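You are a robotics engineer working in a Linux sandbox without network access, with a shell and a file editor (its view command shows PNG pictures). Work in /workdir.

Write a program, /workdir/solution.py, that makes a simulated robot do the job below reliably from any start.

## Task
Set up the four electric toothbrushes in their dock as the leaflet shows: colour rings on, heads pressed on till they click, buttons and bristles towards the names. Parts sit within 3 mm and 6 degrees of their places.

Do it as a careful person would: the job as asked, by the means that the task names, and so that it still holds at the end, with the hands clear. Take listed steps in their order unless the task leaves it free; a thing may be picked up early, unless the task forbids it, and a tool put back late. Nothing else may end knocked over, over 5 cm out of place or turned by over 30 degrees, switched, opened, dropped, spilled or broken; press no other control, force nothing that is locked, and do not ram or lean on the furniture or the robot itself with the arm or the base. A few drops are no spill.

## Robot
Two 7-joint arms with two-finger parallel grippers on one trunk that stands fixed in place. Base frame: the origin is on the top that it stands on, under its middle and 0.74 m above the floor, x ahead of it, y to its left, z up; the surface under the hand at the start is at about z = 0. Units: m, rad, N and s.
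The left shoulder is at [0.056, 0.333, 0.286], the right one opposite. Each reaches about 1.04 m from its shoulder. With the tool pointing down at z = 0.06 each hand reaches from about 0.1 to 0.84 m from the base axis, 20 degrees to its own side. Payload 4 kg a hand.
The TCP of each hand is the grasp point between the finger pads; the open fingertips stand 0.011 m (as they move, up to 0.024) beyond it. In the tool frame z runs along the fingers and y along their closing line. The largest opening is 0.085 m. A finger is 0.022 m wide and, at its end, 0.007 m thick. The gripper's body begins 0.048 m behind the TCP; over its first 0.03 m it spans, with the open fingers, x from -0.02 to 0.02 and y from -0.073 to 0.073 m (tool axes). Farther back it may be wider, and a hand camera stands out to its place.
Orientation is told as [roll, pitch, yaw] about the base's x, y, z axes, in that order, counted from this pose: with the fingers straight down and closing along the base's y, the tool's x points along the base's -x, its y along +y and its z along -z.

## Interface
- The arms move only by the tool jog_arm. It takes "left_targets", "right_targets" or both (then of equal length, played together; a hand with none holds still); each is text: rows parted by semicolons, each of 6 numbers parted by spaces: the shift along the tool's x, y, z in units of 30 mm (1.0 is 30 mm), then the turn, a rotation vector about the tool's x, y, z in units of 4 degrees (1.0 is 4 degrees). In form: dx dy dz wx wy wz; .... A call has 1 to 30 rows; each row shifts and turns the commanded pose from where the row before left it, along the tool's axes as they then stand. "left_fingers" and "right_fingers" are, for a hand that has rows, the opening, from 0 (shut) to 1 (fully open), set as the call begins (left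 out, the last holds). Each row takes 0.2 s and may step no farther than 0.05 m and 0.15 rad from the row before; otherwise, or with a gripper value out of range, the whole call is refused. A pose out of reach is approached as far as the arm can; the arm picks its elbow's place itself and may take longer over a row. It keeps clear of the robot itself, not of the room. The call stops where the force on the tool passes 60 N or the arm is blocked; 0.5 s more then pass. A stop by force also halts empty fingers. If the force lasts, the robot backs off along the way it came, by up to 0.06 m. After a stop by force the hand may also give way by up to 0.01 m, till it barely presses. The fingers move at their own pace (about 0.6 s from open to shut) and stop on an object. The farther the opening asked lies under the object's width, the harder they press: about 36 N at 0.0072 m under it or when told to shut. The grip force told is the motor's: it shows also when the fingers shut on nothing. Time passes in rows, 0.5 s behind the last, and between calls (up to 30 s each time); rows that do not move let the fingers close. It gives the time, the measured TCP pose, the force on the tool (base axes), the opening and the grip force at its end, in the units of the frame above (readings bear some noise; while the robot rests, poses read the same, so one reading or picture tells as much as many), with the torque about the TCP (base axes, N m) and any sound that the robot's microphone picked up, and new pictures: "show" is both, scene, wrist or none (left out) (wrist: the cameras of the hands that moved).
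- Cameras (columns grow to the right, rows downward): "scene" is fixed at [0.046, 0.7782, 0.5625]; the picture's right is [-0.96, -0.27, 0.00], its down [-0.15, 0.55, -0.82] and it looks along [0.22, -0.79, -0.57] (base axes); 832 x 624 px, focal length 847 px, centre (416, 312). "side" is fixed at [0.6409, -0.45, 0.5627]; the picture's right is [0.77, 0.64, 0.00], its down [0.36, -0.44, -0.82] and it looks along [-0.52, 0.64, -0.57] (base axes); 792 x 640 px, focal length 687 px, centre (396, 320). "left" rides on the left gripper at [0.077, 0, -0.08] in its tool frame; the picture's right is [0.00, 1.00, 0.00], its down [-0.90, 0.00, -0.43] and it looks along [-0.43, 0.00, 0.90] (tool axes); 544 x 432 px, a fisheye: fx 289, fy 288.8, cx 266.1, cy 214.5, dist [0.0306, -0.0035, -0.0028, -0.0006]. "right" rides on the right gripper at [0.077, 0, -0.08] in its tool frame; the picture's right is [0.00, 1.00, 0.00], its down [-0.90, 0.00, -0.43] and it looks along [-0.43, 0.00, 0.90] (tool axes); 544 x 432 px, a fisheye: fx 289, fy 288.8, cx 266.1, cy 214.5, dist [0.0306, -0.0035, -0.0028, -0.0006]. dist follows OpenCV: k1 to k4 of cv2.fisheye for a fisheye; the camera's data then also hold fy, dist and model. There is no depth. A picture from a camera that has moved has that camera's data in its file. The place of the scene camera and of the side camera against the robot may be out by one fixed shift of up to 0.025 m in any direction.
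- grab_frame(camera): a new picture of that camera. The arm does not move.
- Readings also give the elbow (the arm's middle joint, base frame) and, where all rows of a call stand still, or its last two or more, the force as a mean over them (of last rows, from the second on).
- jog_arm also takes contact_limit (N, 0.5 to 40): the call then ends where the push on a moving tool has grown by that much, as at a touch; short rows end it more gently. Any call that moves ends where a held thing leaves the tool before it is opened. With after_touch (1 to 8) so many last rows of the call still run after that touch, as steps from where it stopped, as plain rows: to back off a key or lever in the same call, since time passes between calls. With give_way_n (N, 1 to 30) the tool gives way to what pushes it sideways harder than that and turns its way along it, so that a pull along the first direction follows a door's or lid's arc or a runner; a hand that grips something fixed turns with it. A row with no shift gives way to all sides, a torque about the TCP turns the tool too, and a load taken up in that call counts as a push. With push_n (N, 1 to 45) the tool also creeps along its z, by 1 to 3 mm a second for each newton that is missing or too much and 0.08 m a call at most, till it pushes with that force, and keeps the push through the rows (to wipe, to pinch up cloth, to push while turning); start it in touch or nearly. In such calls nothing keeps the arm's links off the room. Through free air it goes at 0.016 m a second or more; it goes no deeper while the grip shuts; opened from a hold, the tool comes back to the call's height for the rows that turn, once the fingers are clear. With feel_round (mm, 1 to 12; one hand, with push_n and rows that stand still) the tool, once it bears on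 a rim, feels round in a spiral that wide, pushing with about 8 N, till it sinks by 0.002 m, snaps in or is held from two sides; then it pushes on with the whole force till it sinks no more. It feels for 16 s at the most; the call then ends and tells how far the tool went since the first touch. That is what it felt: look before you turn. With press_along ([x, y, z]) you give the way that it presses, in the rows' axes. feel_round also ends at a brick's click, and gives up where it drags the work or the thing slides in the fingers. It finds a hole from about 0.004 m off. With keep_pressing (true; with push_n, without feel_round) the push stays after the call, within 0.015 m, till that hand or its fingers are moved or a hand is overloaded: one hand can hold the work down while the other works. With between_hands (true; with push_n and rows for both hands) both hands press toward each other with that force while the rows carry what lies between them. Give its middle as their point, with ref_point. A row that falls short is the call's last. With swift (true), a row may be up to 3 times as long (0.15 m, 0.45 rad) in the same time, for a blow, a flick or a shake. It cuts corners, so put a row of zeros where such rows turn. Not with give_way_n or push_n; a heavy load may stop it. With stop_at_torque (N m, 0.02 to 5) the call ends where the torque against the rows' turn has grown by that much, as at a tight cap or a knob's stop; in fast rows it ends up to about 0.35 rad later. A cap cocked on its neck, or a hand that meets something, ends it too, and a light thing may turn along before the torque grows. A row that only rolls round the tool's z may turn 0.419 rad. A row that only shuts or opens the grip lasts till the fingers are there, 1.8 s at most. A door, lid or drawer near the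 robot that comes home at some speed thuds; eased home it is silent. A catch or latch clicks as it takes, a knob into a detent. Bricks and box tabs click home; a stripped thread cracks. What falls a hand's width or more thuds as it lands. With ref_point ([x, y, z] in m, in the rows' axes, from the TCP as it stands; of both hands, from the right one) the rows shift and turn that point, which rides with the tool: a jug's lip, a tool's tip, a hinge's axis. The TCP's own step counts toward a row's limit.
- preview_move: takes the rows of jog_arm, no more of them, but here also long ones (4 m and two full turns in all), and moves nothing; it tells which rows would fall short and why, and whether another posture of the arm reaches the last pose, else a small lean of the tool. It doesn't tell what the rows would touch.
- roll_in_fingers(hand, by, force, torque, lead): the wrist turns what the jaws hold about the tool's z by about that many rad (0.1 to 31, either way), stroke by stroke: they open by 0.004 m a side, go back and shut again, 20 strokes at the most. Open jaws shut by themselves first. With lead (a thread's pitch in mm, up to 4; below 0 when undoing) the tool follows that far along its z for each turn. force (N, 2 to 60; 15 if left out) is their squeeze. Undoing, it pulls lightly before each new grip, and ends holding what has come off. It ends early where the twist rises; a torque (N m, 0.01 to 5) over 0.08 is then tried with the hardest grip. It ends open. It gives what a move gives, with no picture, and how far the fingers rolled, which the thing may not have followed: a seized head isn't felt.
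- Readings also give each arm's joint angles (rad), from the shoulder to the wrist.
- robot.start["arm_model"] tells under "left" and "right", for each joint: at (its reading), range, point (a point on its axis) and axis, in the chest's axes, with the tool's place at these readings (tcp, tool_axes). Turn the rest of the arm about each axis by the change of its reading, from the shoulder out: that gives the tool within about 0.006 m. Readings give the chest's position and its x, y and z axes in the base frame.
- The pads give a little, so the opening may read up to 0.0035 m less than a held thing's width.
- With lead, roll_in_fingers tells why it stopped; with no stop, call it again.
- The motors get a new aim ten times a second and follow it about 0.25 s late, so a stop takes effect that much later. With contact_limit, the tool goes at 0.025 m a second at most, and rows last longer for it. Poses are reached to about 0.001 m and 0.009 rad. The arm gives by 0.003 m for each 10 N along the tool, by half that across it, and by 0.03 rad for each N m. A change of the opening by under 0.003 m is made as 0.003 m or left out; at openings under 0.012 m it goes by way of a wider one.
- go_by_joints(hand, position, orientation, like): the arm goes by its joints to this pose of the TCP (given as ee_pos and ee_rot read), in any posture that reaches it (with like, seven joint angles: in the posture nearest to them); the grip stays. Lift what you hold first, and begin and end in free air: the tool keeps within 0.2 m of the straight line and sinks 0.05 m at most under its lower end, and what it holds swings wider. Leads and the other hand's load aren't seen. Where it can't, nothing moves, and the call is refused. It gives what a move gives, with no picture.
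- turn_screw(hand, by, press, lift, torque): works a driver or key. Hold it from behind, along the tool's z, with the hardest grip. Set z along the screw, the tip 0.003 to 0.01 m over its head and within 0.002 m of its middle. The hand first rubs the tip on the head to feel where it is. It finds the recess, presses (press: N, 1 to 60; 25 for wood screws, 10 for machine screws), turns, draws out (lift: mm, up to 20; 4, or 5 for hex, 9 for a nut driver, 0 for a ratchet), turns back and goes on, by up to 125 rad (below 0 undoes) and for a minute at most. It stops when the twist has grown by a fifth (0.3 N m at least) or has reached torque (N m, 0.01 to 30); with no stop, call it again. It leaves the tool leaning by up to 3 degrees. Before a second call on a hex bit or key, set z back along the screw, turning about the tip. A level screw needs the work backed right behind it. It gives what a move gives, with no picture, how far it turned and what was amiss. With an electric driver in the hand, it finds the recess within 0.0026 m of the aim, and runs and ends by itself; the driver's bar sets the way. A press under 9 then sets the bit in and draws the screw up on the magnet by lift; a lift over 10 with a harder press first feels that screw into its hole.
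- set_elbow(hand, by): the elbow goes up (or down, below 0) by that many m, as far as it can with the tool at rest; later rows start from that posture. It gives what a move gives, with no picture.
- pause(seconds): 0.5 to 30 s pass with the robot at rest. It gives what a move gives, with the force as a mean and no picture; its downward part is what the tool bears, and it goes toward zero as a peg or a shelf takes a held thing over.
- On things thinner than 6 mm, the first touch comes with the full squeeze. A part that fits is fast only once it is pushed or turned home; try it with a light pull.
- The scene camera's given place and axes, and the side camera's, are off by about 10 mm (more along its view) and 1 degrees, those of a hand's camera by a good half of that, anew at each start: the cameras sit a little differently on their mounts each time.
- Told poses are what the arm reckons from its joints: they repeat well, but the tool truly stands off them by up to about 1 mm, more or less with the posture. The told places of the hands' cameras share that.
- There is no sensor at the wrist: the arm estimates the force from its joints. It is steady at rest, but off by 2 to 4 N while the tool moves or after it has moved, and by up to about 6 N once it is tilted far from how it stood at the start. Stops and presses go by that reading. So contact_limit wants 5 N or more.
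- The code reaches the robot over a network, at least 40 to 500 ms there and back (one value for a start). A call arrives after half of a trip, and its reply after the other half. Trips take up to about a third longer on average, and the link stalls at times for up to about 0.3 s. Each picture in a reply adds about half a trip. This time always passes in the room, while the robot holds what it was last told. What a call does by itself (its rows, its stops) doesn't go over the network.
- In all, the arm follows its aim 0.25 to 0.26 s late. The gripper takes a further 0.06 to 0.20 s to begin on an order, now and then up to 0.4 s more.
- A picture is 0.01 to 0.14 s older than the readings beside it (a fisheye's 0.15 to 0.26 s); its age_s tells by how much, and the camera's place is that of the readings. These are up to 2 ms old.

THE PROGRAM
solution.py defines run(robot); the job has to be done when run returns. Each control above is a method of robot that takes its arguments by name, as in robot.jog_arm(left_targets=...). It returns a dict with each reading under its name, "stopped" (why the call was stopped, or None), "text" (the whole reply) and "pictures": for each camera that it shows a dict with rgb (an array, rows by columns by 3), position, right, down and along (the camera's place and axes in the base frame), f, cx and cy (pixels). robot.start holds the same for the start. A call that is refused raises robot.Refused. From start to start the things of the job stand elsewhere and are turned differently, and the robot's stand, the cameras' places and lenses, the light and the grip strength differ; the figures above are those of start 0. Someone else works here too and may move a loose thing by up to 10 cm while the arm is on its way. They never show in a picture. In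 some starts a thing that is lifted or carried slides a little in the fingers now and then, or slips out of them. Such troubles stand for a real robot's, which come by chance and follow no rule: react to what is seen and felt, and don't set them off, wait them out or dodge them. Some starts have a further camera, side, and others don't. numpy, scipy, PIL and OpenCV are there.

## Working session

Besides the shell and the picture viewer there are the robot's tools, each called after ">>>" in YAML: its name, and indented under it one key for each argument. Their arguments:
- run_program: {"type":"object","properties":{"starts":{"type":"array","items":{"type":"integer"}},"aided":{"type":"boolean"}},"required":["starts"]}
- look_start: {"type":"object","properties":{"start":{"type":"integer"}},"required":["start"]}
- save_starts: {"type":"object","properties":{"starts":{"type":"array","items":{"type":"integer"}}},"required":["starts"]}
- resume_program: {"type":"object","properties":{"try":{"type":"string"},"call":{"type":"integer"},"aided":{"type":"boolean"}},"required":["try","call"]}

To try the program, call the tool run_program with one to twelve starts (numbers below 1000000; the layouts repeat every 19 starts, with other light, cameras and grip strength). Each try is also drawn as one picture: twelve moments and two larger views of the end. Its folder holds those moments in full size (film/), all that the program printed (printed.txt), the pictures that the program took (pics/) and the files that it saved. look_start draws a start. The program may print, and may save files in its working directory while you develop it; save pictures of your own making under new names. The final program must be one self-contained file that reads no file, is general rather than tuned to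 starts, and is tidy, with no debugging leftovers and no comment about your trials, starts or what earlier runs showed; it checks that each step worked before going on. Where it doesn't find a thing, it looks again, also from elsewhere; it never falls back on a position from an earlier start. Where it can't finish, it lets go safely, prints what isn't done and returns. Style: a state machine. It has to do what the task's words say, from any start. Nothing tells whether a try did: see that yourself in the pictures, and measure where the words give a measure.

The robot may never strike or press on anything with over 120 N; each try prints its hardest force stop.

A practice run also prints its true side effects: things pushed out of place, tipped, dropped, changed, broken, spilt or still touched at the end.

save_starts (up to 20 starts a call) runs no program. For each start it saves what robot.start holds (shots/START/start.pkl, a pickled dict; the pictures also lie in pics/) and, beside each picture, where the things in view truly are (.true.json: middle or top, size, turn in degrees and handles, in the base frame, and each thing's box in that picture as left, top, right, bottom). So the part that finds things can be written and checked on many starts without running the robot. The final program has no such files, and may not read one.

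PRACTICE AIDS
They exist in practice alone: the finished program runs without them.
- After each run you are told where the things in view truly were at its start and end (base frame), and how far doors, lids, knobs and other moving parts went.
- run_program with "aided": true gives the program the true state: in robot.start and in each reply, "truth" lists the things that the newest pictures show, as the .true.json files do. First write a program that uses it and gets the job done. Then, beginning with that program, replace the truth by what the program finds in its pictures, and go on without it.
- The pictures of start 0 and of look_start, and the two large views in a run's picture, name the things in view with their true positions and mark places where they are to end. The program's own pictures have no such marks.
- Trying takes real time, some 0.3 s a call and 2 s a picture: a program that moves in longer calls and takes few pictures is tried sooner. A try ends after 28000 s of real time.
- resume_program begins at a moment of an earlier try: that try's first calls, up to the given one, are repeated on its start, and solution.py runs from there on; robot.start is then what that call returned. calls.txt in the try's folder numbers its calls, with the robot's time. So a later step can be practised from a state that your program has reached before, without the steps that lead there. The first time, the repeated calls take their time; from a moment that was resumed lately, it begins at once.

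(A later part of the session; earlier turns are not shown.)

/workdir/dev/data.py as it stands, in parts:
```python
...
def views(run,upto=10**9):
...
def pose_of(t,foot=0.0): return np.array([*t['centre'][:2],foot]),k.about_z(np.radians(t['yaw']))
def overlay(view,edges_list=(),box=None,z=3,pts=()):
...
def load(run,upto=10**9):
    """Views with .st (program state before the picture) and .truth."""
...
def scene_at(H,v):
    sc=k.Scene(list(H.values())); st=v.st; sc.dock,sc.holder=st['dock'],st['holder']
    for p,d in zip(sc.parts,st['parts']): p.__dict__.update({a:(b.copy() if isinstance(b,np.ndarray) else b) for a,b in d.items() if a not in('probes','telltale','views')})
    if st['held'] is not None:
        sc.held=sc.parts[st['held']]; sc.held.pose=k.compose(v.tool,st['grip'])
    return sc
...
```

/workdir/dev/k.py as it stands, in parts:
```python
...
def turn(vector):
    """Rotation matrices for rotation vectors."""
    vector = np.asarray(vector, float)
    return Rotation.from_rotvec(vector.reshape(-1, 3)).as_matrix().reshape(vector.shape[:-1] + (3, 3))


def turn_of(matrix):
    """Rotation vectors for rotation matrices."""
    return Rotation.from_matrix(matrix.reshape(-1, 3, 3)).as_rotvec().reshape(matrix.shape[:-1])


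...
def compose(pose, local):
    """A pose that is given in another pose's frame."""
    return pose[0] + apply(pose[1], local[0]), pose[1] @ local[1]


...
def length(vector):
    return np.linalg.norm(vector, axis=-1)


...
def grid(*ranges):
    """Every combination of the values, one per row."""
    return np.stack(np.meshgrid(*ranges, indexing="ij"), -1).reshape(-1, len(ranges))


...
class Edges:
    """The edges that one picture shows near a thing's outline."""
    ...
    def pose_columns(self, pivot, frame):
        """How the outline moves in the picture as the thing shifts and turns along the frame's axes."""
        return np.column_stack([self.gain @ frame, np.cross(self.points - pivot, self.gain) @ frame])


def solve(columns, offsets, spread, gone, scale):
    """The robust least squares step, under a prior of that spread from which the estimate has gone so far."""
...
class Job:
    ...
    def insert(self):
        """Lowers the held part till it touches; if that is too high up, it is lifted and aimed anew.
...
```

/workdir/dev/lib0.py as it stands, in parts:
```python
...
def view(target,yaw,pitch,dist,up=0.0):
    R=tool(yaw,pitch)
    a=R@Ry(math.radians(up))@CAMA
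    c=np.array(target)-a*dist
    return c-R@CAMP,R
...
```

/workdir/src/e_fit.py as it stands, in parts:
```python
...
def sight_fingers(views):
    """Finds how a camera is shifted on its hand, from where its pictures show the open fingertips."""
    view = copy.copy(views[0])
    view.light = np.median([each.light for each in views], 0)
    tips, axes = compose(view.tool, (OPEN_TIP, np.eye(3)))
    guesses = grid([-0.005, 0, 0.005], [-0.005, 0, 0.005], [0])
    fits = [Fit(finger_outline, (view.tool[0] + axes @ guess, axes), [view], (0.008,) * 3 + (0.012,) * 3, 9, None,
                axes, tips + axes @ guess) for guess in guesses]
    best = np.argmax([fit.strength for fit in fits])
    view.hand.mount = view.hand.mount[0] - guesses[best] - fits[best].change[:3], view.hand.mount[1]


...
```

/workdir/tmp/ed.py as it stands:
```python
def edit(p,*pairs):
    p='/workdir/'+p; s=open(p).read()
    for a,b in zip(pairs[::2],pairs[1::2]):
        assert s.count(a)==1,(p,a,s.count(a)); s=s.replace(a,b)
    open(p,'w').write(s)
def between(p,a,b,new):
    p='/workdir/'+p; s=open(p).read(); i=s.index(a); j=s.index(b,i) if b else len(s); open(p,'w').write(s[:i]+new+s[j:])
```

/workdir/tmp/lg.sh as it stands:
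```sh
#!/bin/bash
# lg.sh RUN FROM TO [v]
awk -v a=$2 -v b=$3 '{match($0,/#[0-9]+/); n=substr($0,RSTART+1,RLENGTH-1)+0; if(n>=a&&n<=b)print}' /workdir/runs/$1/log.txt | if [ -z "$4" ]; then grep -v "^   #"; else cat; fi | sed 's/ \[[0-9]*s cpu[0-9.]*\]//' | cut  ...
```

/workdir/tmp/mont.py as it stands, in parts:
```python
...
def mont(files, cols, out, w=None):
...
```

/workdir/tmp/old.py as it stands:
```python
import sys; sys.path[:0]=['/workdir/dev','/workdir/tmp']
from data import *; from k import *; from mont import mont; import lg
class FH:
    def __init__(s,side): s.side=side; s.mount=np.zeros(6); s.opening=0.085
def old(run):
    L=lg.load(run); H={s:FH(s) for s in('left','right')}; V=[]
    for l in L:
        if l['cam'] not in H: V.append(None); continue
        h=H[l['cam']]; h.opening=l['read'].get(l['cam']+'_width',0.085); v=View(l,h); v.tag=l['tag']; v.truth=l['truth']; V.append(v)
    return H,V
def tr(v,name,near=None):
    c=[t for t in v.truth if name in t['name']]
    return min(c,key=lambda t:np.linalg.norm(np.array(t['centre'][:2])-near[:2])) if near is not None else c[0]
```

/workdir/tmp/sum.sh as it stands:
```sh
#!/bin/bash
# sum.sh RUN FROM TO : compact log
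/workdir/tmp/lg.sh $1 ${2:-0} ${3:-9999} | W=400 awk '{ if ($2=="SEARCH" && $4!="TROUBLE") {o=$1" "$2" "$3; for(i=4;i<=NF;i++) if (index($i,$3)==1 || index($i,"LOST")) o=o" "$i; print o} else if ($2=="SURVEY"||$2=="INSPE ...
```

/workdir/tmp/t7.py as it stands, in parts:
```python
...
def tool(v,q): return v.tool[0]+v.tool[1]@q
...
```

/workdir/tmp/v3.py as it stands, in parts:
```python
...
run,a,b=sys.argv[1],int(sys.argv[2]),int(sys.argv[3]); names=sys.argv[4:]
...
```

```bash
cd /workdir; W=300 tmp/sum.sh 015_start44 0 700 | cut -c1-260; grep SURVEY runs/015_start44/log.txt; cat tmp/v1.py tmp/v1.sh
```

```text
#0-25 SURVEY -; #25-27 INSPECT Ha0; #27-29 INSPECT Ha1; #29-32 INSPECT Ha2; #32-32 Ha0 left c2.2 p15 ; gap -0.6; REL (-5,-1,0,2°)
#54-54 Ha1 left c1.6 p15 ; gap -0.0; REL (6,1,0,-2°)
#75-80 INSPECT Ha0; #80-82 INSPECT Ha0; #82-82 Ha0 left c2.2 p15 ; gap 0.7; REL (7,-1,1,-1°)
#106-106 Ha2 left c2.2 p15 ; #118-119 CARRY Ha2 TROUBLE a move was refused: it found no way there; nothing moved
gap 0.1; REL (-3,-4,0,54°)
#130-133 SEARCH Ha2 Ha2(-4,-8,-0,-96°)
#133-135 INSPECT Ha2; #135-137 INSPECT Ha2; #137-139 INSPECT Ha2; #139-141 INSPECT Ha2; #141-143 INSPECT Ha2; #143-143 Ha1 left c2.2 p15 ; gap 0.3; REL (6,0,0,0°)
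#164-164 Ha2 right c1.7 p0 ; #164-172 GRASP Ha2 TROUBLE the pink handle is not plain to see
#174-198 SEARCH Ha2 Ha2(1,2,0,-96°)
#198-200 INSPECT Ha2; #200-202 INSPECT Ha2; #202-202 Ha2 right c0.8 p0 ; gap 0.3; REL (2,2,0,9°)
#223-223 Ha3 right c3.0 p15 ; #236-270 INSERT Ha3 TROUBLE the green handle does not go in
gap 8.6; REL (-1,1,0,-5°)
#281-284 SEARCH Ha3 Ha3(0,2,-0,-20°)
#284-286 INSPECT Ha3; #286-286 Ha3 right c0.4 p0 ; gap 1.1; REL (2,2,0,0°)
#307-310 INSPECT Ha0; #310-310 Ha2 right c1.2 p0 ; gap 0.4; REL (2,1,0,1°)
#331-334 INSPECT Ha2; #334-334 Ri0 right c1.2 p15 ; gap 1.0; REL (3,3,0)
#355-355 Ri1 right c1.3 p15 ; gap -0.4; REL (3,3,0)
#376-400 SEARCH Ha2 Ha2(2,1,1,1°)
#400-402 INSPECT Ha2; #402-404 INSPECT Ha2; #404-404 Ri2 right c0.9 p0 ; gap -0.0; REL (2,1,0)
#429-429 Ri3 right c0.1 p0 ; gap -0.6; REL (1,1,0)
#450-450 He0 right c2.7 p0 ; gap 12.8; PRESS True; REL (1,1,-0,-1°,tilt2/0)
#482-482 He1 right c2.6 p0 ; gap 7.1; PRESS True; REL (0,2,-0,-2°)
#511-511 He2 right c2.2 p0 ; gap 10.7; PRESS True; REL (-0,2,-1,-3°)
#542-542 He3 right c0.3 p0 ; gap 12.9; PRESS False; REL (-0,0,1,-1°)
TAMP True; #600-603 VERIFY He3; 
#0-25 SURVEY - Ha0(0,2,-0,48°) Ha1(1,1,0,81°) Ha2(-6,-2,0,-18°) Ha3(0,1,0,25°) Ri0(-0,0,0) Ri1(-1,2,-0) Ri2(2,1,0) Ri3(0,2,0) He0(1,2,1,-5°) He1(2,2,1,-5°) He2(1,2,1,-8°) He3(1,1,1,1°) [218s cpu44.7]
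"""survey evaluation over all saved surveys: v1.py 0|1"""
from old import *
import time,k,drive,glob
RUNS=SURVEYS+['013_start1']+[os.path.basename(d) for d in sorted(glob.glob('/workdir/runs/01[4-9]_*')+glob.glob('/workdir/runs/0[2-9]?_*'))]
if len(sys.argv)>2: RUNS=[r for r in RUNS if any(a in r for a in sys.argv[2:])]
for run in RUNS[int(sys.argv[1])::2]:
    H,V=views(run,upto=10**9 if run in SURVEYS else 30); T=shot_truth(layout(run)); t=time.time()
    if run not in SURVEYS: V=V[:12]
    sc=Scene(list(H.values()))
    for v in V:
        v.arms=Space()
        for l in v.robot: v.arms.add_capsule(*l)
        v.screen(Space(v.arms,sc.screens))
    ok=sc.chart(V)
    if not ok: print(run,'NO CHART'); continue
    spots=sc.spots(V)
    truth=[x for n,x in T.items() if n!='heads']+T['heads']; o=f'{run} n{len(spots)} tab{sc.table.sum()//100} '
    oc=sc._candidates; rec=[]; best=[]; sec=[]
    def c(*a):
        r=oc(*a); rec.extend(x[0]*(0.5 if len(a[2])>4 and a[2][0,2]>0 else 1) for x in r); return r
    sc._candidates=c
    for p in sc.parts:
        rec.clear(); sc.locate(p,V,spots); rec.sort(reverse=True); rec+=[0,0]; best.append(rec[0]); sec.append(rec[1])
        if p.lost: o+=drive.short(p)+'LOST '; continue
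        if isinstance(p,Handle):
            for v in V: sc.measure(p,v,0.003,True)
        tt,mid=drive.tpose(p,truth); d=length(mid-tt['centre']); a=abs(np.degrees(wrap(yaw_of(p.pose[1])-np.radians(tt['yaw']))))
        if d>0.004 or (not isinstance(p,Ring) and p.yaw_doubt<1 and a>10): o+=drive.short(p)+drive.perr(p,truth)+' '
    o+='| '+' '.join(f'{min(best[i:i+4]):.2f}/{max(sec[i:i+4]) if i<8 else 0:.2f}' for i in (0,4,8))+f' known {sum(p.yaw_doubt<1 for p in sc.parts[:4] if not p.lost)}'
    print(o,f'{time.time()-t:.0f}s',flush=True)
#!/bin/bash
cd /workdir/tmp; export OPENBLAS_NUM_THREADS=1
(python v1.py 0 $* > /tmp/va.txt &  python v1.py 1 $* > /tmp/vb.txt; wait); cat /tmp/va.txt /tmp/vb.txt | sort > /tmp/v1.txt
python - <<'P'
import re,numpy as np
L=open('/tmp/v1.txt').read().splitlines(); R=[]
for l in L:
    m=re.findall(r'(\d\.\d\d)/(\d\.\d\d)',l)
    if m: R.append([float(x) for p in m for x in p]+[int(re.search(r'tab(\d+)',l).group(1)),int(l.split()[-1][:-1])])
    if not m or 'LOST' in l or '(' in l or min(R[-1][0:6:2])<0.25: print(l)
R=np.array(R); np.set_printoptions(precision=2,suppress=True,linewidth=200); print(np.percentile(R,[0,10,50,100],axis=0))
P
```

```bash
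cd /workdir/tmp; export OPENBLAS_NUM_THREADS=1; cat > w4.py <<'EOF'
"""true mount by truth vs. calibrated mount"""
from old import *
import pickle
np.set_printoptions(precision=1,suppress=True,linewidth=200)
def true_things(v):
    out=[]
    for t in v.truth or []:
        if t['name']=='toothbrush dock': out.append((dock_outline,pose_of(t)))
        if 'handle' in t['name'] and t['tilt']<0.5 and t['foot_top_z'][0]<0.021 and not (v.st['held'] is not None and BRUSHES[v.st['held']%4][0] in t['name']): out.append((handle_outline,pose_of(t,t['foot_top_z'][0])))
        if 'ring' in t['name'] and t['tilt']<0.5 and t['foot_top_z'][0]<0.001: out.append((ring_outline,pose_of(t,0)))
    return out
def truemount(h,V):
    sp=np.array([0.01]*3+[0.03]*3)
    for reach in (8,6,4,3,2,1.5,1.5):
        C=[];O=[]
        for v in V:
            for outl,pose in true_things(v):
                if length(pose[0]-v.place)>0.6: continue
                e=Edges(v,outl,pose,reach,None)
                C.append(-e.pose_columns(*compose(v.tool,(OPEN_TIP+h.mount[0],np.eye(3))))[e.found]); O.append(e.offset[e.found])
        st,inf=solve(np.concatenate(C),np.concatenate(O),sp,np.zeros(6),0.4*reach)
        h.mount=h.mount[0]+st[:3],turn(st[3:])@h.mount[1]
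    O=np.concatenate(O); return np.median(np.abs(O)),np.sqrt(np.diag(np.linalg.inv(inf)))
if __name__=='__main__':
  for run in sys.argv[1:]:
    H,V=load(run); res={}
    for s,h in H.items():
        m=h.mount; W=[v for v in V if v.hand is h]; r,d=truemount(h,W[:70]); res[s]=h.mount
        print(run[-2:],s[0],len(W),'cal',m[0]*1e3,turn_of(m[1])*1e3,'true',h.mount[0]*1e3,turn_of(h.mount[1])*1e3,'diff',(m[0]-h.mount[0])*1e3,(turn_of(m[1])-turn_of(h.mount[1]))*1e3,f'{r:.2f}')
    pickle.dump(res,open(f'/workdir/tmp/mount_{run}.pkl','wb'))
EOF
for r in 44 45 46 48 49 50 51 52; do python w4.py 015_start$r; done; for r in 40 41 42 43 47; do python w4.py 014_start$r; done
```

```text
44 l 50 cal [-5.5  0.7  5.6] [-2.  -5.1 -3.8] true [-10.4   4.2  11.7] [ 3.9 -3.9 -4.7] diff [ 5.  -3.4 -6.1] [-5.9 -1.1  0.9] 0.47
44 r 135 cal [-5.  -2.5 -8. ] [ 8.5 -8.7 -6.1] true [-7.8 -1.  -9.2] [10.9 -1.4 -4.5] diff [ 2.8 -1.5  1.3] [-2.4 -7.3 -1.6] 0.68
45 l 56 cal [ 9.1 -0.   0.4] [14.6 -3.  -1.4] true [ 8.4 -0.  -0.2] [14.4 -0.9 -2.5] diff [0.6 0.  0.6] [ 0.2 -2.1  1.1] 0.47
45 r 134 cal [-4.3 -0.4  0.8] [-13.8 -20.2  -3.6] true [-13.    3.6   9.7] [-0.2 -2.6 -2.7] diff [ 8.7 -4.  -9. ] [-13.6 -17.5  -1. ] 0.49
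46 l 36 cal [ 1.3  4.1 -9.4] [ 6.3 -7.7  2.5] true [ 1.   4.1 -8.8] [ 6.9 -7.2  3.4] diff [ 0.4  0.  -0.6] [-0.6 -0.5 -1. ] 0.46
46 r 67 cal [-8.8  3.1  6. ] [ 2.7 -8.4 -2. ] true [-8.9  3.4  6.7] [ 3.  -9.1 -0.7] diff [ 0.1 -0.2 -0.6] [-0.3  0.7 -1.3] 0.62
48 l 37 cal [ 2.5  0.3 -2. ] [-7.  -4.4  6.9] true [ 2.7  0.4 -0.5] [-7.4 -4.6  9.1] diff [-0.2 -0.1 -1.5] [ 0.4  0.2 -2.2] 0.59
48 r 65 cal [ 0.  -4.1 -0.8] [  5.6  -8.  -10.3] true [-0.2 -3.9  0.3] [ 6.9 -9.5 -6.2] diff [ 0.2 -0.2 -1.2] [-1.3  1.6 -4. ] 0.58
49 l 64 cal [ 1.3 -3.9  0.7] [ 1.1  2.5 -0.1] true [ 1.1 -3.9  1.1] [ 1.5  2.9 -1.9] diff [ 0.2 -0.  -0.4] [-0.4 -0.4  1.8] 0.53
49 r 38 cal [-0.8  5.4 -0.2] [-2.7  2.9 -6.9] true [ 1.4  6.1 -0.8] [ -0.1  -0.4 -11. ] diff [-2.3 -0.7  0.6] [-2.6  3.2  4.1] 0.62
50 l 59 cal [ 7.1  1.5 12.4] [ 4.7 15.2 -7.9] true [ 7.6  1.6 12.7] [ 4.7 14.  -5.9] diff [-0.4 -0.1 -0.3] [ 0.   1.3 -2. ] 0.46
50 r 60 cal [-3.5  1.8  6.1] [ 0.4 -7.3 -1.8] true [-4.   2.6  6.7] [ 2.  -7.4 -1.7] diff [ 0.6 -0.8 -0.6] [-1.6  0.1 -0.1] 0.53
51 l 9 cal [-1.   2.1  0.7] [ 8.9 14.9 -3.3] true [ 0.3  2.5 -0.1] [10.1 12.8 -2.6] diff [-1.3 -0.4  0.8] [-1.2  2.1 -0.7] 0.48
51 r 101 cal [ 7.2  6.4 -7.8] [ 5.1 10.2 -5.6] true [ 6.8  4.9 -5.3] [ 3.1 10.2 -7. ] diff [ 0.3  1.5 -2.5] [ 2.  -0.   1.4] 0.68
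52 l 40 cal [ 2.8 -3.5  4.5] [-5.4  7.7  0.8] true [ 3.3 -3.4  4.8] [-5.2  6.8  3.9] diff [-0.5 -0.1 -0.3] [-0.2  0.9 -3.1] 0.45
52 r 82 cal [-2.8 -7.3 -5.8] [ 8.1 -3.9  0.3] true [-3.5 -6.9 -3.8] [10.7 -3.9  1.5] diff [ 0.7 -0.4 -2. ] [-2.6  0.  -1.3] 0.61
40 l 55 cal [-1.8  4.  -5.4] [ -0.9 -14.2  -1.5] true [-1.7  3.2 -4.6] [ -2.1 -16.1  -6.6] diff [-0.1  0.7 -0.7] [1.2 1.9 5.1] 0.49
40 r 45 cal [-3.4 -0.  -0.4] [-2.3 -4.9 -3. ] true [-3.7  0.7  1.6] [-1.  -4.5 -4.2] diff [ 0.3 -0.7 -2. ] [-1.3 -0.4  1.2] 0.62
41 l 11 cal [-7.2 -3.2  2. ] [ -6.7 -11.5   2.9] true [-8.  -3.2  2.7] [-6.7 -9.7  3.8] diff [ 0.8  0.  -0.7] [-0.  -1.8 -0.9] 0.35
41 r 43 cal [-2.8 -1.  -6.1] [-2.3 -1.8  3.1] true [-3.  -2.  -4.5] [-3.5 -2.2 -3.6] diff [ 0.2  1.  -1.6] [1.2 0.4 6.7] 0.60
42 l 59 cal [-0.4  1.9 -7.4] [  5.7   1.9 -10.6] true [-0.6  2.1 -7. ] [  6.8   2.  -12.5] diff [ 0.2 -0.2 -0.4] [-1.  -0.2  1.9] 0.50
42 r 83 cal [ 3.3 -4.2 -0.8] [-6.   8.7 -0.2] true [ 4.1 -4.3 -0.6] [-6.5  6.5 -0.8] diff [-0.8  0.2 -0.2] [0.5 2.2 0.6] 0.59
43 l 38 cal [ 7.  -1.7 -3.9] [-0.8 -2.4  9.4] true [ 6.2 -0.9 -4. ] [ 1.2 -0.8  7.8] diff [ 0.8 -0.8  0. ] [-2.1 -1.6  1.6] 0.41
43 r 33 cal [ -0.5   5.6 -11.7] [  2.4  -1.4 -13. ] true [ -0.9   4.7 -11.4] [  0.9  -0.7 -17. ] diff [ 0.4  0.9 -0.3] [ 1.6 -0.7  4. ] 0.43
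47 l 102 cal [-5.8  1.1  1.5] [-3.1  0.3  2.9] true [-5.8  1.5  1.6] [-2.1 -0.1  6.7] diff [ 0.  -0.3 -0.1] [-1.   0.4 -3.8] 0.54
47 r 97 cal [ 2.1 -4.6 -6.2] [ -5.7 -11.9   1.6] true [ 0.8 -5.5 -4.7] [ -6.8 -10.1   0.2] diff [ 1.3  0.9 -1.6] [ 1.1 -1.8  1.4] 0.59
```

```bash
cd /workdir/tmp; export OPENBLAS_NUM_THREADS=1; cat > w5.py <<'EOF'
from old import *
import pickle,glob,copy,time
np.set_printoptions(precision=1,suppress=True,linewidth=200)
ims=[]
for f in sorted(glob.glob('mount_*.pkl')):
    run=f[6:-4]; T=pickle.load(open(f,'rb')); H,V=views(run,30); V=V[:12]
    for s,h in H.items():
        vs=[v for v in V if v.hand is h]; view=copy.copy(vs[0]); view.light=np.median([e.light for e in vs],0)
        tips,axes=compose(view.tool,(OPEN_TIP,np.eye(3))); t=time.time()
        guesses=grid(*[np.linspace(-0.012,0.012,5)]*3)
        fits=[Fit(finger_outline,(view.tool[0]+axes@g,axes),[view],(0.008,)*3+(0.012,)*3,9,None,axes,tips+axes@g) for g in guesses]
        S=np.array([x.strength for x in fits]); M=np.array([-g-x.change[:3] for g,x in zip(guesses,fits)]); b=S.argmax()
        far=length(M-M[b])>0.004; b2=np.where(far,S,0).argmax()
        print(run[-2:],s[0],'true',T[s][0]*1e3,'err',(M[b]-T[s][0])*1e3,f'{S[b]:.0f} n{fits[b].count} hits{(length(M-M[b])<0.002).sum()} second {S[b2]:.0f}',(M[b2]-T[s][0])*1e3,f'{time.time()-t:.1f}s')
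        if run[-2:]+s[0] in('44l','45r','44r','51r'):
            view.rgb=(255*view.light**(1/2.2)).astype(np.uint8); ims.append(overlay(view,fits[b].edges,(100,230,440,432),2))
mont(ims[:4],2,'/workdir/tmp/a.png')
EOF
python w5.py
```

```text
40 l true [-1.7  3.2 -4.6] err [-0.2  0.7 -0.8] 91 n40 hits20 second 63 [-17.9  -8.5  17.7] 0.4s
40 r true [-3.7  0.7  1.6] err [ 0.3 -0.7 -2. ] 95 n40 hits11 second 62 [-12.4   5.6  11.1] 0.4s
41 l true [-8.  -3.2  2.7] err [ 0.8  0.1 -0.7] 97 n39 hits16 second 71 [ 13.5   5.5 -12. ] 0.4s
41 r true [-3.  -2.  -4.5] err [ 0.2  1.  -1.6] 102 n40 hits14 second 70 [ 0.3  2.2 -5.6] 0.4s
42 l true [-0.6  2.1 -7. ] err [ 0.2 -0.2 -0.4] 85 n40 hits21 second 60 [-12.4  -6.   11.9] 0.4s
42 r true [ 4.1 -4.3 -0.6] err [-0.8  0.2 -0.3] 79 n38 hits17 second 57 [-18.3   9.1  16.9] 0.4s
43 l true [ 6.2 -0.9 -4. ] err [ 0.7 -1.  -0.2] 87 n40 hits17 second 62 [-18.    7.4  16.9] 0.4s
43 r true [ -0.9   4.7 -11.4] err [ 0.7  1.  -0.5] 84 n40 hits11 second 53 [-10.8  -5.2  12.3] 0.4s
47 l true [-5.8  1.5  1.6] err [ 0.  -0.3 -0.1] 94 n40 hits11 second 59 [-12.8  -7.3  14.1] 0.4s
47 r true [ 0.8 -5.5 -4.7] err [ 1.4  1.  -1.7] 90 n40 hits19 second 56 [-16.4  11.2  19.7] 0.4s
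44 l true [-10.4   4.2  11.7] err [-0.  -0.6 -0.2] 95 n40 hits8 second 59 [ 4.7 -2.9 -4.8] 0.4s
44 r true [-7.8 -1.  -9.2] err [ 2.8 -1.5  1.2] 90 n39 hits12 second 54 [ 16.   5. -15.] 0.4s
45 l true [ 8.4 -0.  -0.2] err [0.8 0.  0.7] 88 n39 hits11 second 64 [-11.8  -5.6  12.8] 0.4s
45 r true [-13.    3.6   9.7] err [ 1.  -0.1 -0.8] 84 n39 hits9 second 57 [ 26.6 -13.3 -27.8] 0.4s
46 l true [ 1.   4.1 -8.8] err [ 0.4  0.  -0.6] 87 n39 hits18 second 57 [-17.5  -9.8  20.6] 0.4s
46 r true [-8.9  3.4  6.7] err [ 0.1 -0.2 -0.6] 81 n40 hits11 second 50 [ 8.6  4.8 -9.9] 0.4s
48 l true [ 2.7  0.4 -0.5] err [-0.2 -0.1 -1.5] 94 n40 hits18 second 55 [  7.6  -4.1 -10.4] 0.4s
48 r true [-0.2 -3.9  0.3] err [ 0.3 -0.2 -1.2] 98 n39 hits21 second 71 [-17.6   8.8  15.7] 0.4s
49 l true [ 1.1 -3.9  1.1] err [ 0.3 -0.1 -0.4] 82 n39 hits27 second 58 [-13.7  -5.3  10.9] 0.4s
49 r true [ 1.4  6.1 -0.8] err [-2.1 -0.8  0.9] 85 n39 hits15 second 59 [-13.7  -6.6  11.6] 0.4s
50 l true [ 7.6  1.6 12.7] err [-0.4 -0.1 -0.3] 93 n40 hits10 second 57 [-13.   -5.7   9.4] 0.4s
50 r true [-4.   2.6  6.7] err [ 0.6 -0.8 -0.6] 87 n40 hits13 second 51 [ 18.8   8.7 -18.3] 0.4s
51 l true [ 0.3  2.5 -0.1] err [-1.4 -0.4  0.7] 93 n40 hits20 second 62 [-13.8  -6.5  12.7] 0.4s
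51 r true [ 6.8  4.9 -5.3] err [ 0.5  1.5 -2.3] 79 n40 hits12 second 58 [-20.4   9.5  18.9] 0.4s
52 l true [ 3.3 -3.4  4.8] err [-0.5 -0.1 -0.2] 103 n39 hits13 second 64 [ 8.5 -4.9 -9.5] 0.4s
52 r true [-3.5 -6.9 -3.8] err [ 0.7 -0.5 -2. ] 96 n40 hits17 second 59 [-10.5   6.4  11.4] 0.4s
```

```bash
cd /workdir; export OPENBLAS_NUM_THREADS=1; python - <<'EOF'
import sys; sys.path.insert(0,'tmp')
from ed import *
edit('src/e_fit.py','guesses = grid([-0.005, 0, 0.005], [-0.005, 0, 0.005], [0])','guesses = grid(*[np.linspace(-0.018, 0.018, 7)] * 3)')
EOF
W=200 tmp/lg.sh 015_start44 198 282 v; cat tmp/v3.py
```

```text
#198-198 CHOOSE Ha2 
#198-200 INSPECT Ha2 Ha0(7,-1,1,-1°)d6.3 Ha1(6,0,0,0°)d5.7 Ha2(1,2,0,-96°)dinf Ha3(0,1,0,-2°)d1.1
#200-200 CHOOSE Ha2 
#200-202 INSPECT Ha2 Ha0(7,-1,1,-1°)d6.3 Ha1(6,0,0,0°)d5.7 Ha2(1,2,0,2°)d1.5 Ha3(0,1,0,-2°)d1.1
#202-202 CHOOSE Ha2 right cost 0.8 pitch 0 rise 0.21 aside False
   #205 measure Ha2 True (2,3,0,2°) d1.5
   #207 measure Ha2 True (1,2,0,1°) d1.1
   #210 measure Ha2 True (1,2,-0,1°) d0.9
   #214 held (1,2,-1,5°) grip [ -0.4   0.5 128.8]
#202-214 GRASP Ha2 
#214-215 CARRY Ha2 
   #216 held (1,0,-0,5°) grip [ -0.7   0.4 128.2]
   #218 held (2,1,0,9°) grip [ -2.1   0.2 128.2]
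#215-220 INSERT Ha2 gap 0.3 F [1.  0.  1.3]
#220-223 RELEASE Ha2 (2,2,0,9°)
#223-223 CHOOSE Ha3 right cost 3.0 pitch 15 rise 0.21 aside False
   #226 measure Ha3 True (-0,2,0,-2°) d1.1
   #228 measure Ha3 True (-0,2,0,-2°) d1.1
   #231 measure Ha3 True (0,2,0,-2°) d1.1
   #235 held (-2,6,21,-4°,tilt4/0) grip [ 28.1   1.3 124.2]
#223-235 GRASP Ha3 
#235-236 CARRY Ha3 
   #237 held (-4,5,13,-4°,tilt4/1) grip [ 32.4   1.8 131. ]
   #239 held (-4,6,3,-4°,tilt3/1) grip [ 38.2   1.7 140.1]
   #243 held (-5,8,7,-4°,tilt3/3) grip [ 44.4   1.4 133.3]
   #247 held (-1,4,-3,-4°,tilt6/8) grip [ 30.    2.7 147.7]
   #251 held (-3,5,11,-4°,tilt4/3) grip [ 32.7   1.7 132.7]
   #255 held (-3,6,3,-5°,tilt2/1) grip [ 37.5   1.8 140.1]
   #259 held (-5,7,3,-4°,tilt2/3) grip [ 44.    1.7 138. ]
   #263 held (-2,4,8,-5°,tilt4/8) grip [ 26.7   1.9 137.8]
   #267 held (-2,4,3,-4°,tilt5/3) grip [ 35.4   1.3 140.7]
#236-270 INSERT Ha3 TROUBLE the green handle does not go in
#270-272 RECOVER Ha3 
#272-273 CARRY Ha3 
   #274 held (-2,3,6,-4°,tilt2/1) grip [ 32.    2.5 138.3]
   #276 held (-3,3,8,-5°,tilt3/0) grip [ 32.4   2.4 136. ]
#273-278 INSERT Ha3 gap 8.6 F [ 1.9 -1.1  1.8]
#278-281 RELEASE Ha3 (-1,1,0,-5°)
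#281-281 CHOOSE Ha3 
#281-284 SEARCH Ha3 Ha0(7,-1,1,-1°) Ha1(6,0,0,0°) Ha2(2,2,0,9°) Ha3(0,2,-0,-20°) Ri0(-0,0,0) Ri1(-1,2,-0) Ri2(2,1,0) Ri3(0,2,0) He0(1,2,1,-5°) He1(2,2,1,-5°) He2(1,2,1,-8°) He3(1,1,1,1°)
"""per-call readings with the truth of chosen things: v3.py RUN FROM TO name..."""
from old import *
run,a,b=sys.argv[1],int(sys.argv[2]),int(sys.argv[3]); names=sys.argv[4:]
for n,name,kw,o in entries(run):
    if not a<=n<=b or not isinstance(o,dict) or 'left_ee_pos' not in o: continue
    s=kw.get('hand') or ('left' if 'left_targets' in kw else 'right'); p=np.array(o[s+'_ee_pos'])
    t=''
    if o.get('pictures'):
        for x in o.get('truth') or []:
            if any(m in x['name'] for m in names) and length(np.array(x['centre'][:2])-p[:2])<0.06: t+=f" | {x['name'][:3]} {np.round(np.array(x['centre'])*1000).astype(int).tolist()} t{x['tilt']} y{x['yaw']:.0f}"
    heard=[l for l in o['text'].splitlines() if l.startswith('heard')]
    f=o.get(s+'_mean force',o[s+'_force'])
    print(n,name[:3],s[0],np.round(p*1000,1).tolist(),'F',np.round(f).astype(int).tolist(),f"w{o[s+'_width']*1000:.1f}",'STOP' if o['stopped'] else '',*heard,t)
```

```bash
cd /workdir/tmp; export OPENBLAS_NUM_THREADS=1; python v3.py 015_start44 226 246 green; cat > w6.py <<'EOF'
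"""held overlays: w6.py RUN n..."""
from old import *
run=sys.argv[1]; ns=list(map(int,sys.argv[2:])); H,V=load(run,max(ns)+12); ims=[]
for i,v in enumerate(V):
    if v.n in ns:
        st=V[i+1].st if V[i+1].st['held'] is not None else v.st; sc=scene_at(H,v); p=sc.parts[st['held']]
        e=Edges(v,p.outline,compose(v.tool,st['grip']),2,None); im=overlay(v,[e],(150,130,390,400),2); cv2.putText(im,str(v.n),(5,15),0,0.5,(0,255,255),1); ims.append(im)
mont(ims,3,'/workdir/tmp/a.png')
EOF
python w6.py 015_start44 214 218 235 237 239 247
```

```text
226 jog r [71.2, -51.7, 337.5] F [1, 1, 0] w41.6   | gre [72, -57, 85] t0 y-25
228 jog r [69.3, -52.8, 213.9] F [1, 0, 0] w41.6   | gre [72, -57, 85] t0 y-25
229 jog r [69.3, -52.7, 214.0] F [1, 0, 1] w41.6  
230 jog r [69.3, -53.0, 128.1] F [2, 0, 1] w41.6  
231 jog r [69.3, -52.9, 128.1] F [2, 0, 1] w41.6   | gre [72, -57, 85] t0 y-25
232 jog r [69.3, -53.0, 128.0] F [2, 0, 1] w41.6  
233 jog r [69.3, -52.9, 128.1] F [2, 0, 1] w25.5  
234 jog r [69.3, -53.2, 152.8] F [1, 1, 0] w22.0  
235 jog r [69.2, -53.9, 337.4] F [1, 0, -1] w22.0   | gre [74, -62, 273] t4 y-23
236 go_ r [428.8, -240.0, 338.0] F [1, 1, -1] w22.0  
237 jog r [428.9, -240.1, 337.6] F [1, 1, -1] w22.0   | gre [436, -246, 273] t4 y-1
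239 jog r [425.0, -240.9, 183.0] F [2, 0, 4] w22.0   | gre [432, -248, 119] t3 y-1
240 jog r [425.0, -239.6, 187.6] F [2, 0, -1] w22.0  
241 jog r [424.6, -240.0, 182.9] F [1, 0, 2] w22.0 STOP 
242 jog r [424.6, -240.1, 192.3] F [1, 0, -1] w22.0  
243 jog r [426.0, -238.4, 192.0] F [1, -1, -1] w22.0   | gre [434, -247, 128] t3 y-1
244 jog r [426.9, -239.2, 183.2] F [2, 0, -1] w22.0  
245 jog r [426.9, -238.9, 182.2] F [2, 0, 1] w22.0 STOP 
246 jog r [426.6, -239.2, 188.0] F [2, 0, -1] w22.0  
```

View /workdir/tmp/a.png

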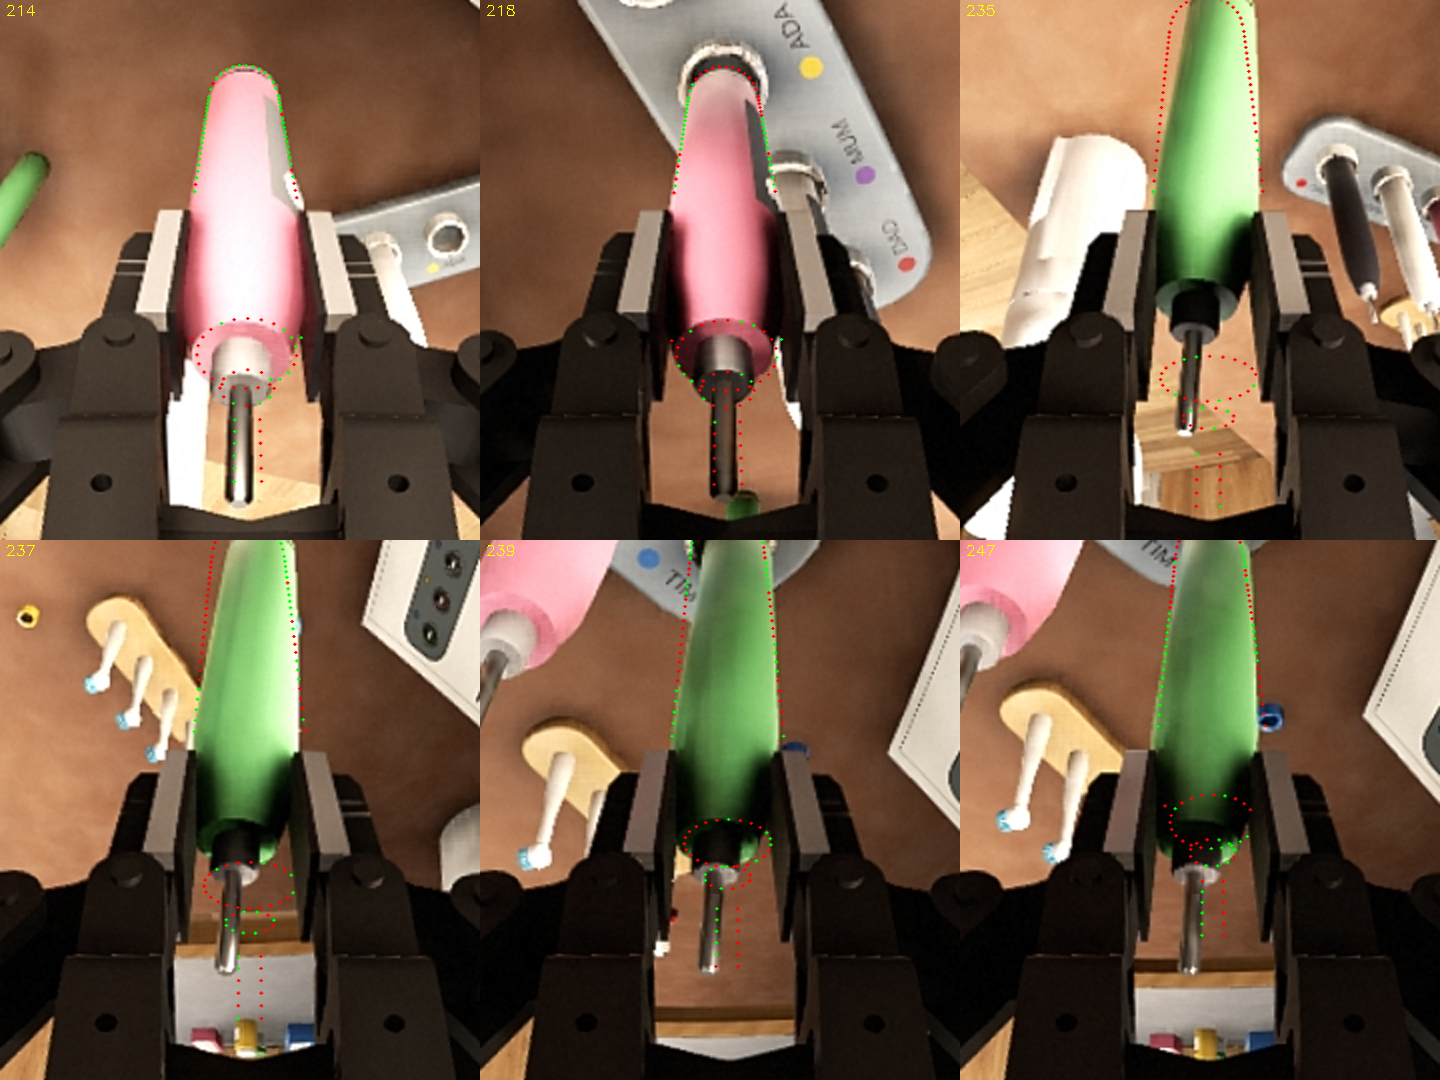

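```bash
cd /workdir; export OPENBLAS_NUM_THREADS=1; cat tmp/u23.py; grep -c "held" runs/01[45]*/log.txt; grep -h "held" runs/01[45]*/log.txt | awk '{print $3}' | grep -v "^(-\?[0-3],-\?[0-3],-\?[0-3]" | head -40
```

```text
from old import *
import drive
np.set_printoptions(precision=1,suppress=True,linewidth=200)
run=sys.argv[1]; ns=[int(a) for a in sys.argv[2:]]
H,V=load(run,max(ns)); last=None; ims=[]
class J(Job):
    def __init__(s): pass
    def holding(s): return True
fits=[]; F=k.Fit
def spy(*a,**kw): f=F(*a,**kw); fits.append(f); return f
k.Fit=spy
for v in V:
    i=v.st['held']
    if i is None: last=None; continue
    sc=scene_at(H,v); p=sc.parts[i]
    if last!=i: j=J(); j.grip=j.first_grip=v.st.get('first_grip') or v.st['grip']; j.plan=type('P',(),dict(lying=False,origin=p.pose))
    j.part=p; last=i
    if v.n in ns:
        fits.clear(); j.check_held(v); b=max(fits,key=lambda f:f.strength); print(v.n,drive.perr(p,v.truth),[(f.count,int(f.strength)) for f in fits[::5]],'best',fits.index(b),b.count,int(b.strength),'of',b.shown)
        px=fits[0].edges[0].pixels; c=px.mean(0).astype(int); r=int(max(np.ptp(px,axis=0))/2+20); box=(max(c[0]-r,0),max(c[1]-r,0),c[0]+r,c[1]+r)
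        ims+=[cv2.resize(overlay(v,f.edges,box=box,z=4),(370,370)) for f in (fits[0],b)]
mont(ims,4,'/workdir/tmp/a.png')
runs/014_start40/log.txt:36
runs/014_start41/log.txt:10
runs/014_start42/log.txt:43
runs/014_start43/log.txt:1
runs/014_start44/log.txt:0
runs/014_start47/log.txt:48
runs/015_start44/log.txt:62
runs/015_start45/log.txt:12
runs/015_start46/log.txt:36
runs/015_start48/log.txt:36
runs/015_start49/log.txt:36
runs/015_start50/log.txt:42
runs/015_start51/log.txt:15
runs/015_start52/log.txt:42
(-1,1,-8,0°)
(-1,0,-4,0°)
(-1,-1,-6,1°)
(-1,-3,-7,0°,tilt6/2)
(-1,-4,-7,1°,tilt8/6)
(1,-3,-8,1°,tilt3/0)
(3,1,-8,1°,tilt3/7)
(2,-0,-9,1°,tilt8/0)
(2,-1,-8,1°,tilt8/0)
Ha0
(-3,-1,-4)
(-2,-0,-4,-0°)
(-4,-5,-8,11°,tilt3/1)
(-7,-1,-8,14°,tilt4/0)
(-7,-1,-9,15°,tilt4/0)
Ha3
Ri1
(0,0,-5,-3°,tilt2/3)
(0,-1,-4,0°)
He3
(-4,3,-0,2°,tilt2/0)
(-5,-0,-0,2°,tilt2/0)
(-5,-1,-1,2°)
(-4,-1,1,54°,tilt2/0)
(-2,6,21,-4°,tilt4/0)
(-4,5,13,-4°,tilt4/1)
(-4,6,3,-4°,tilt3/1)
(-5,8,7,-4°,tilt3/3)
(-1,4,-3,-4°,tilt6/8)
(-3,5,11,-4°,tilt4/3)
(-3,6,3,-5°,tilt2/1)
(-5,7,3,-4°,tilt2/3)
(-2,4,8,-5°,tilt4/8)
(-2,4,3,-4°,tilt5/3)
(-2,3,6,-4°,tilt2/1)
(-3,3,8,-5°,tilt3/0)
(1,-0,-4,0°)
(1,5,2,-3°)
(0,5,1,-3°)
(0,4,1,-2°)
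```

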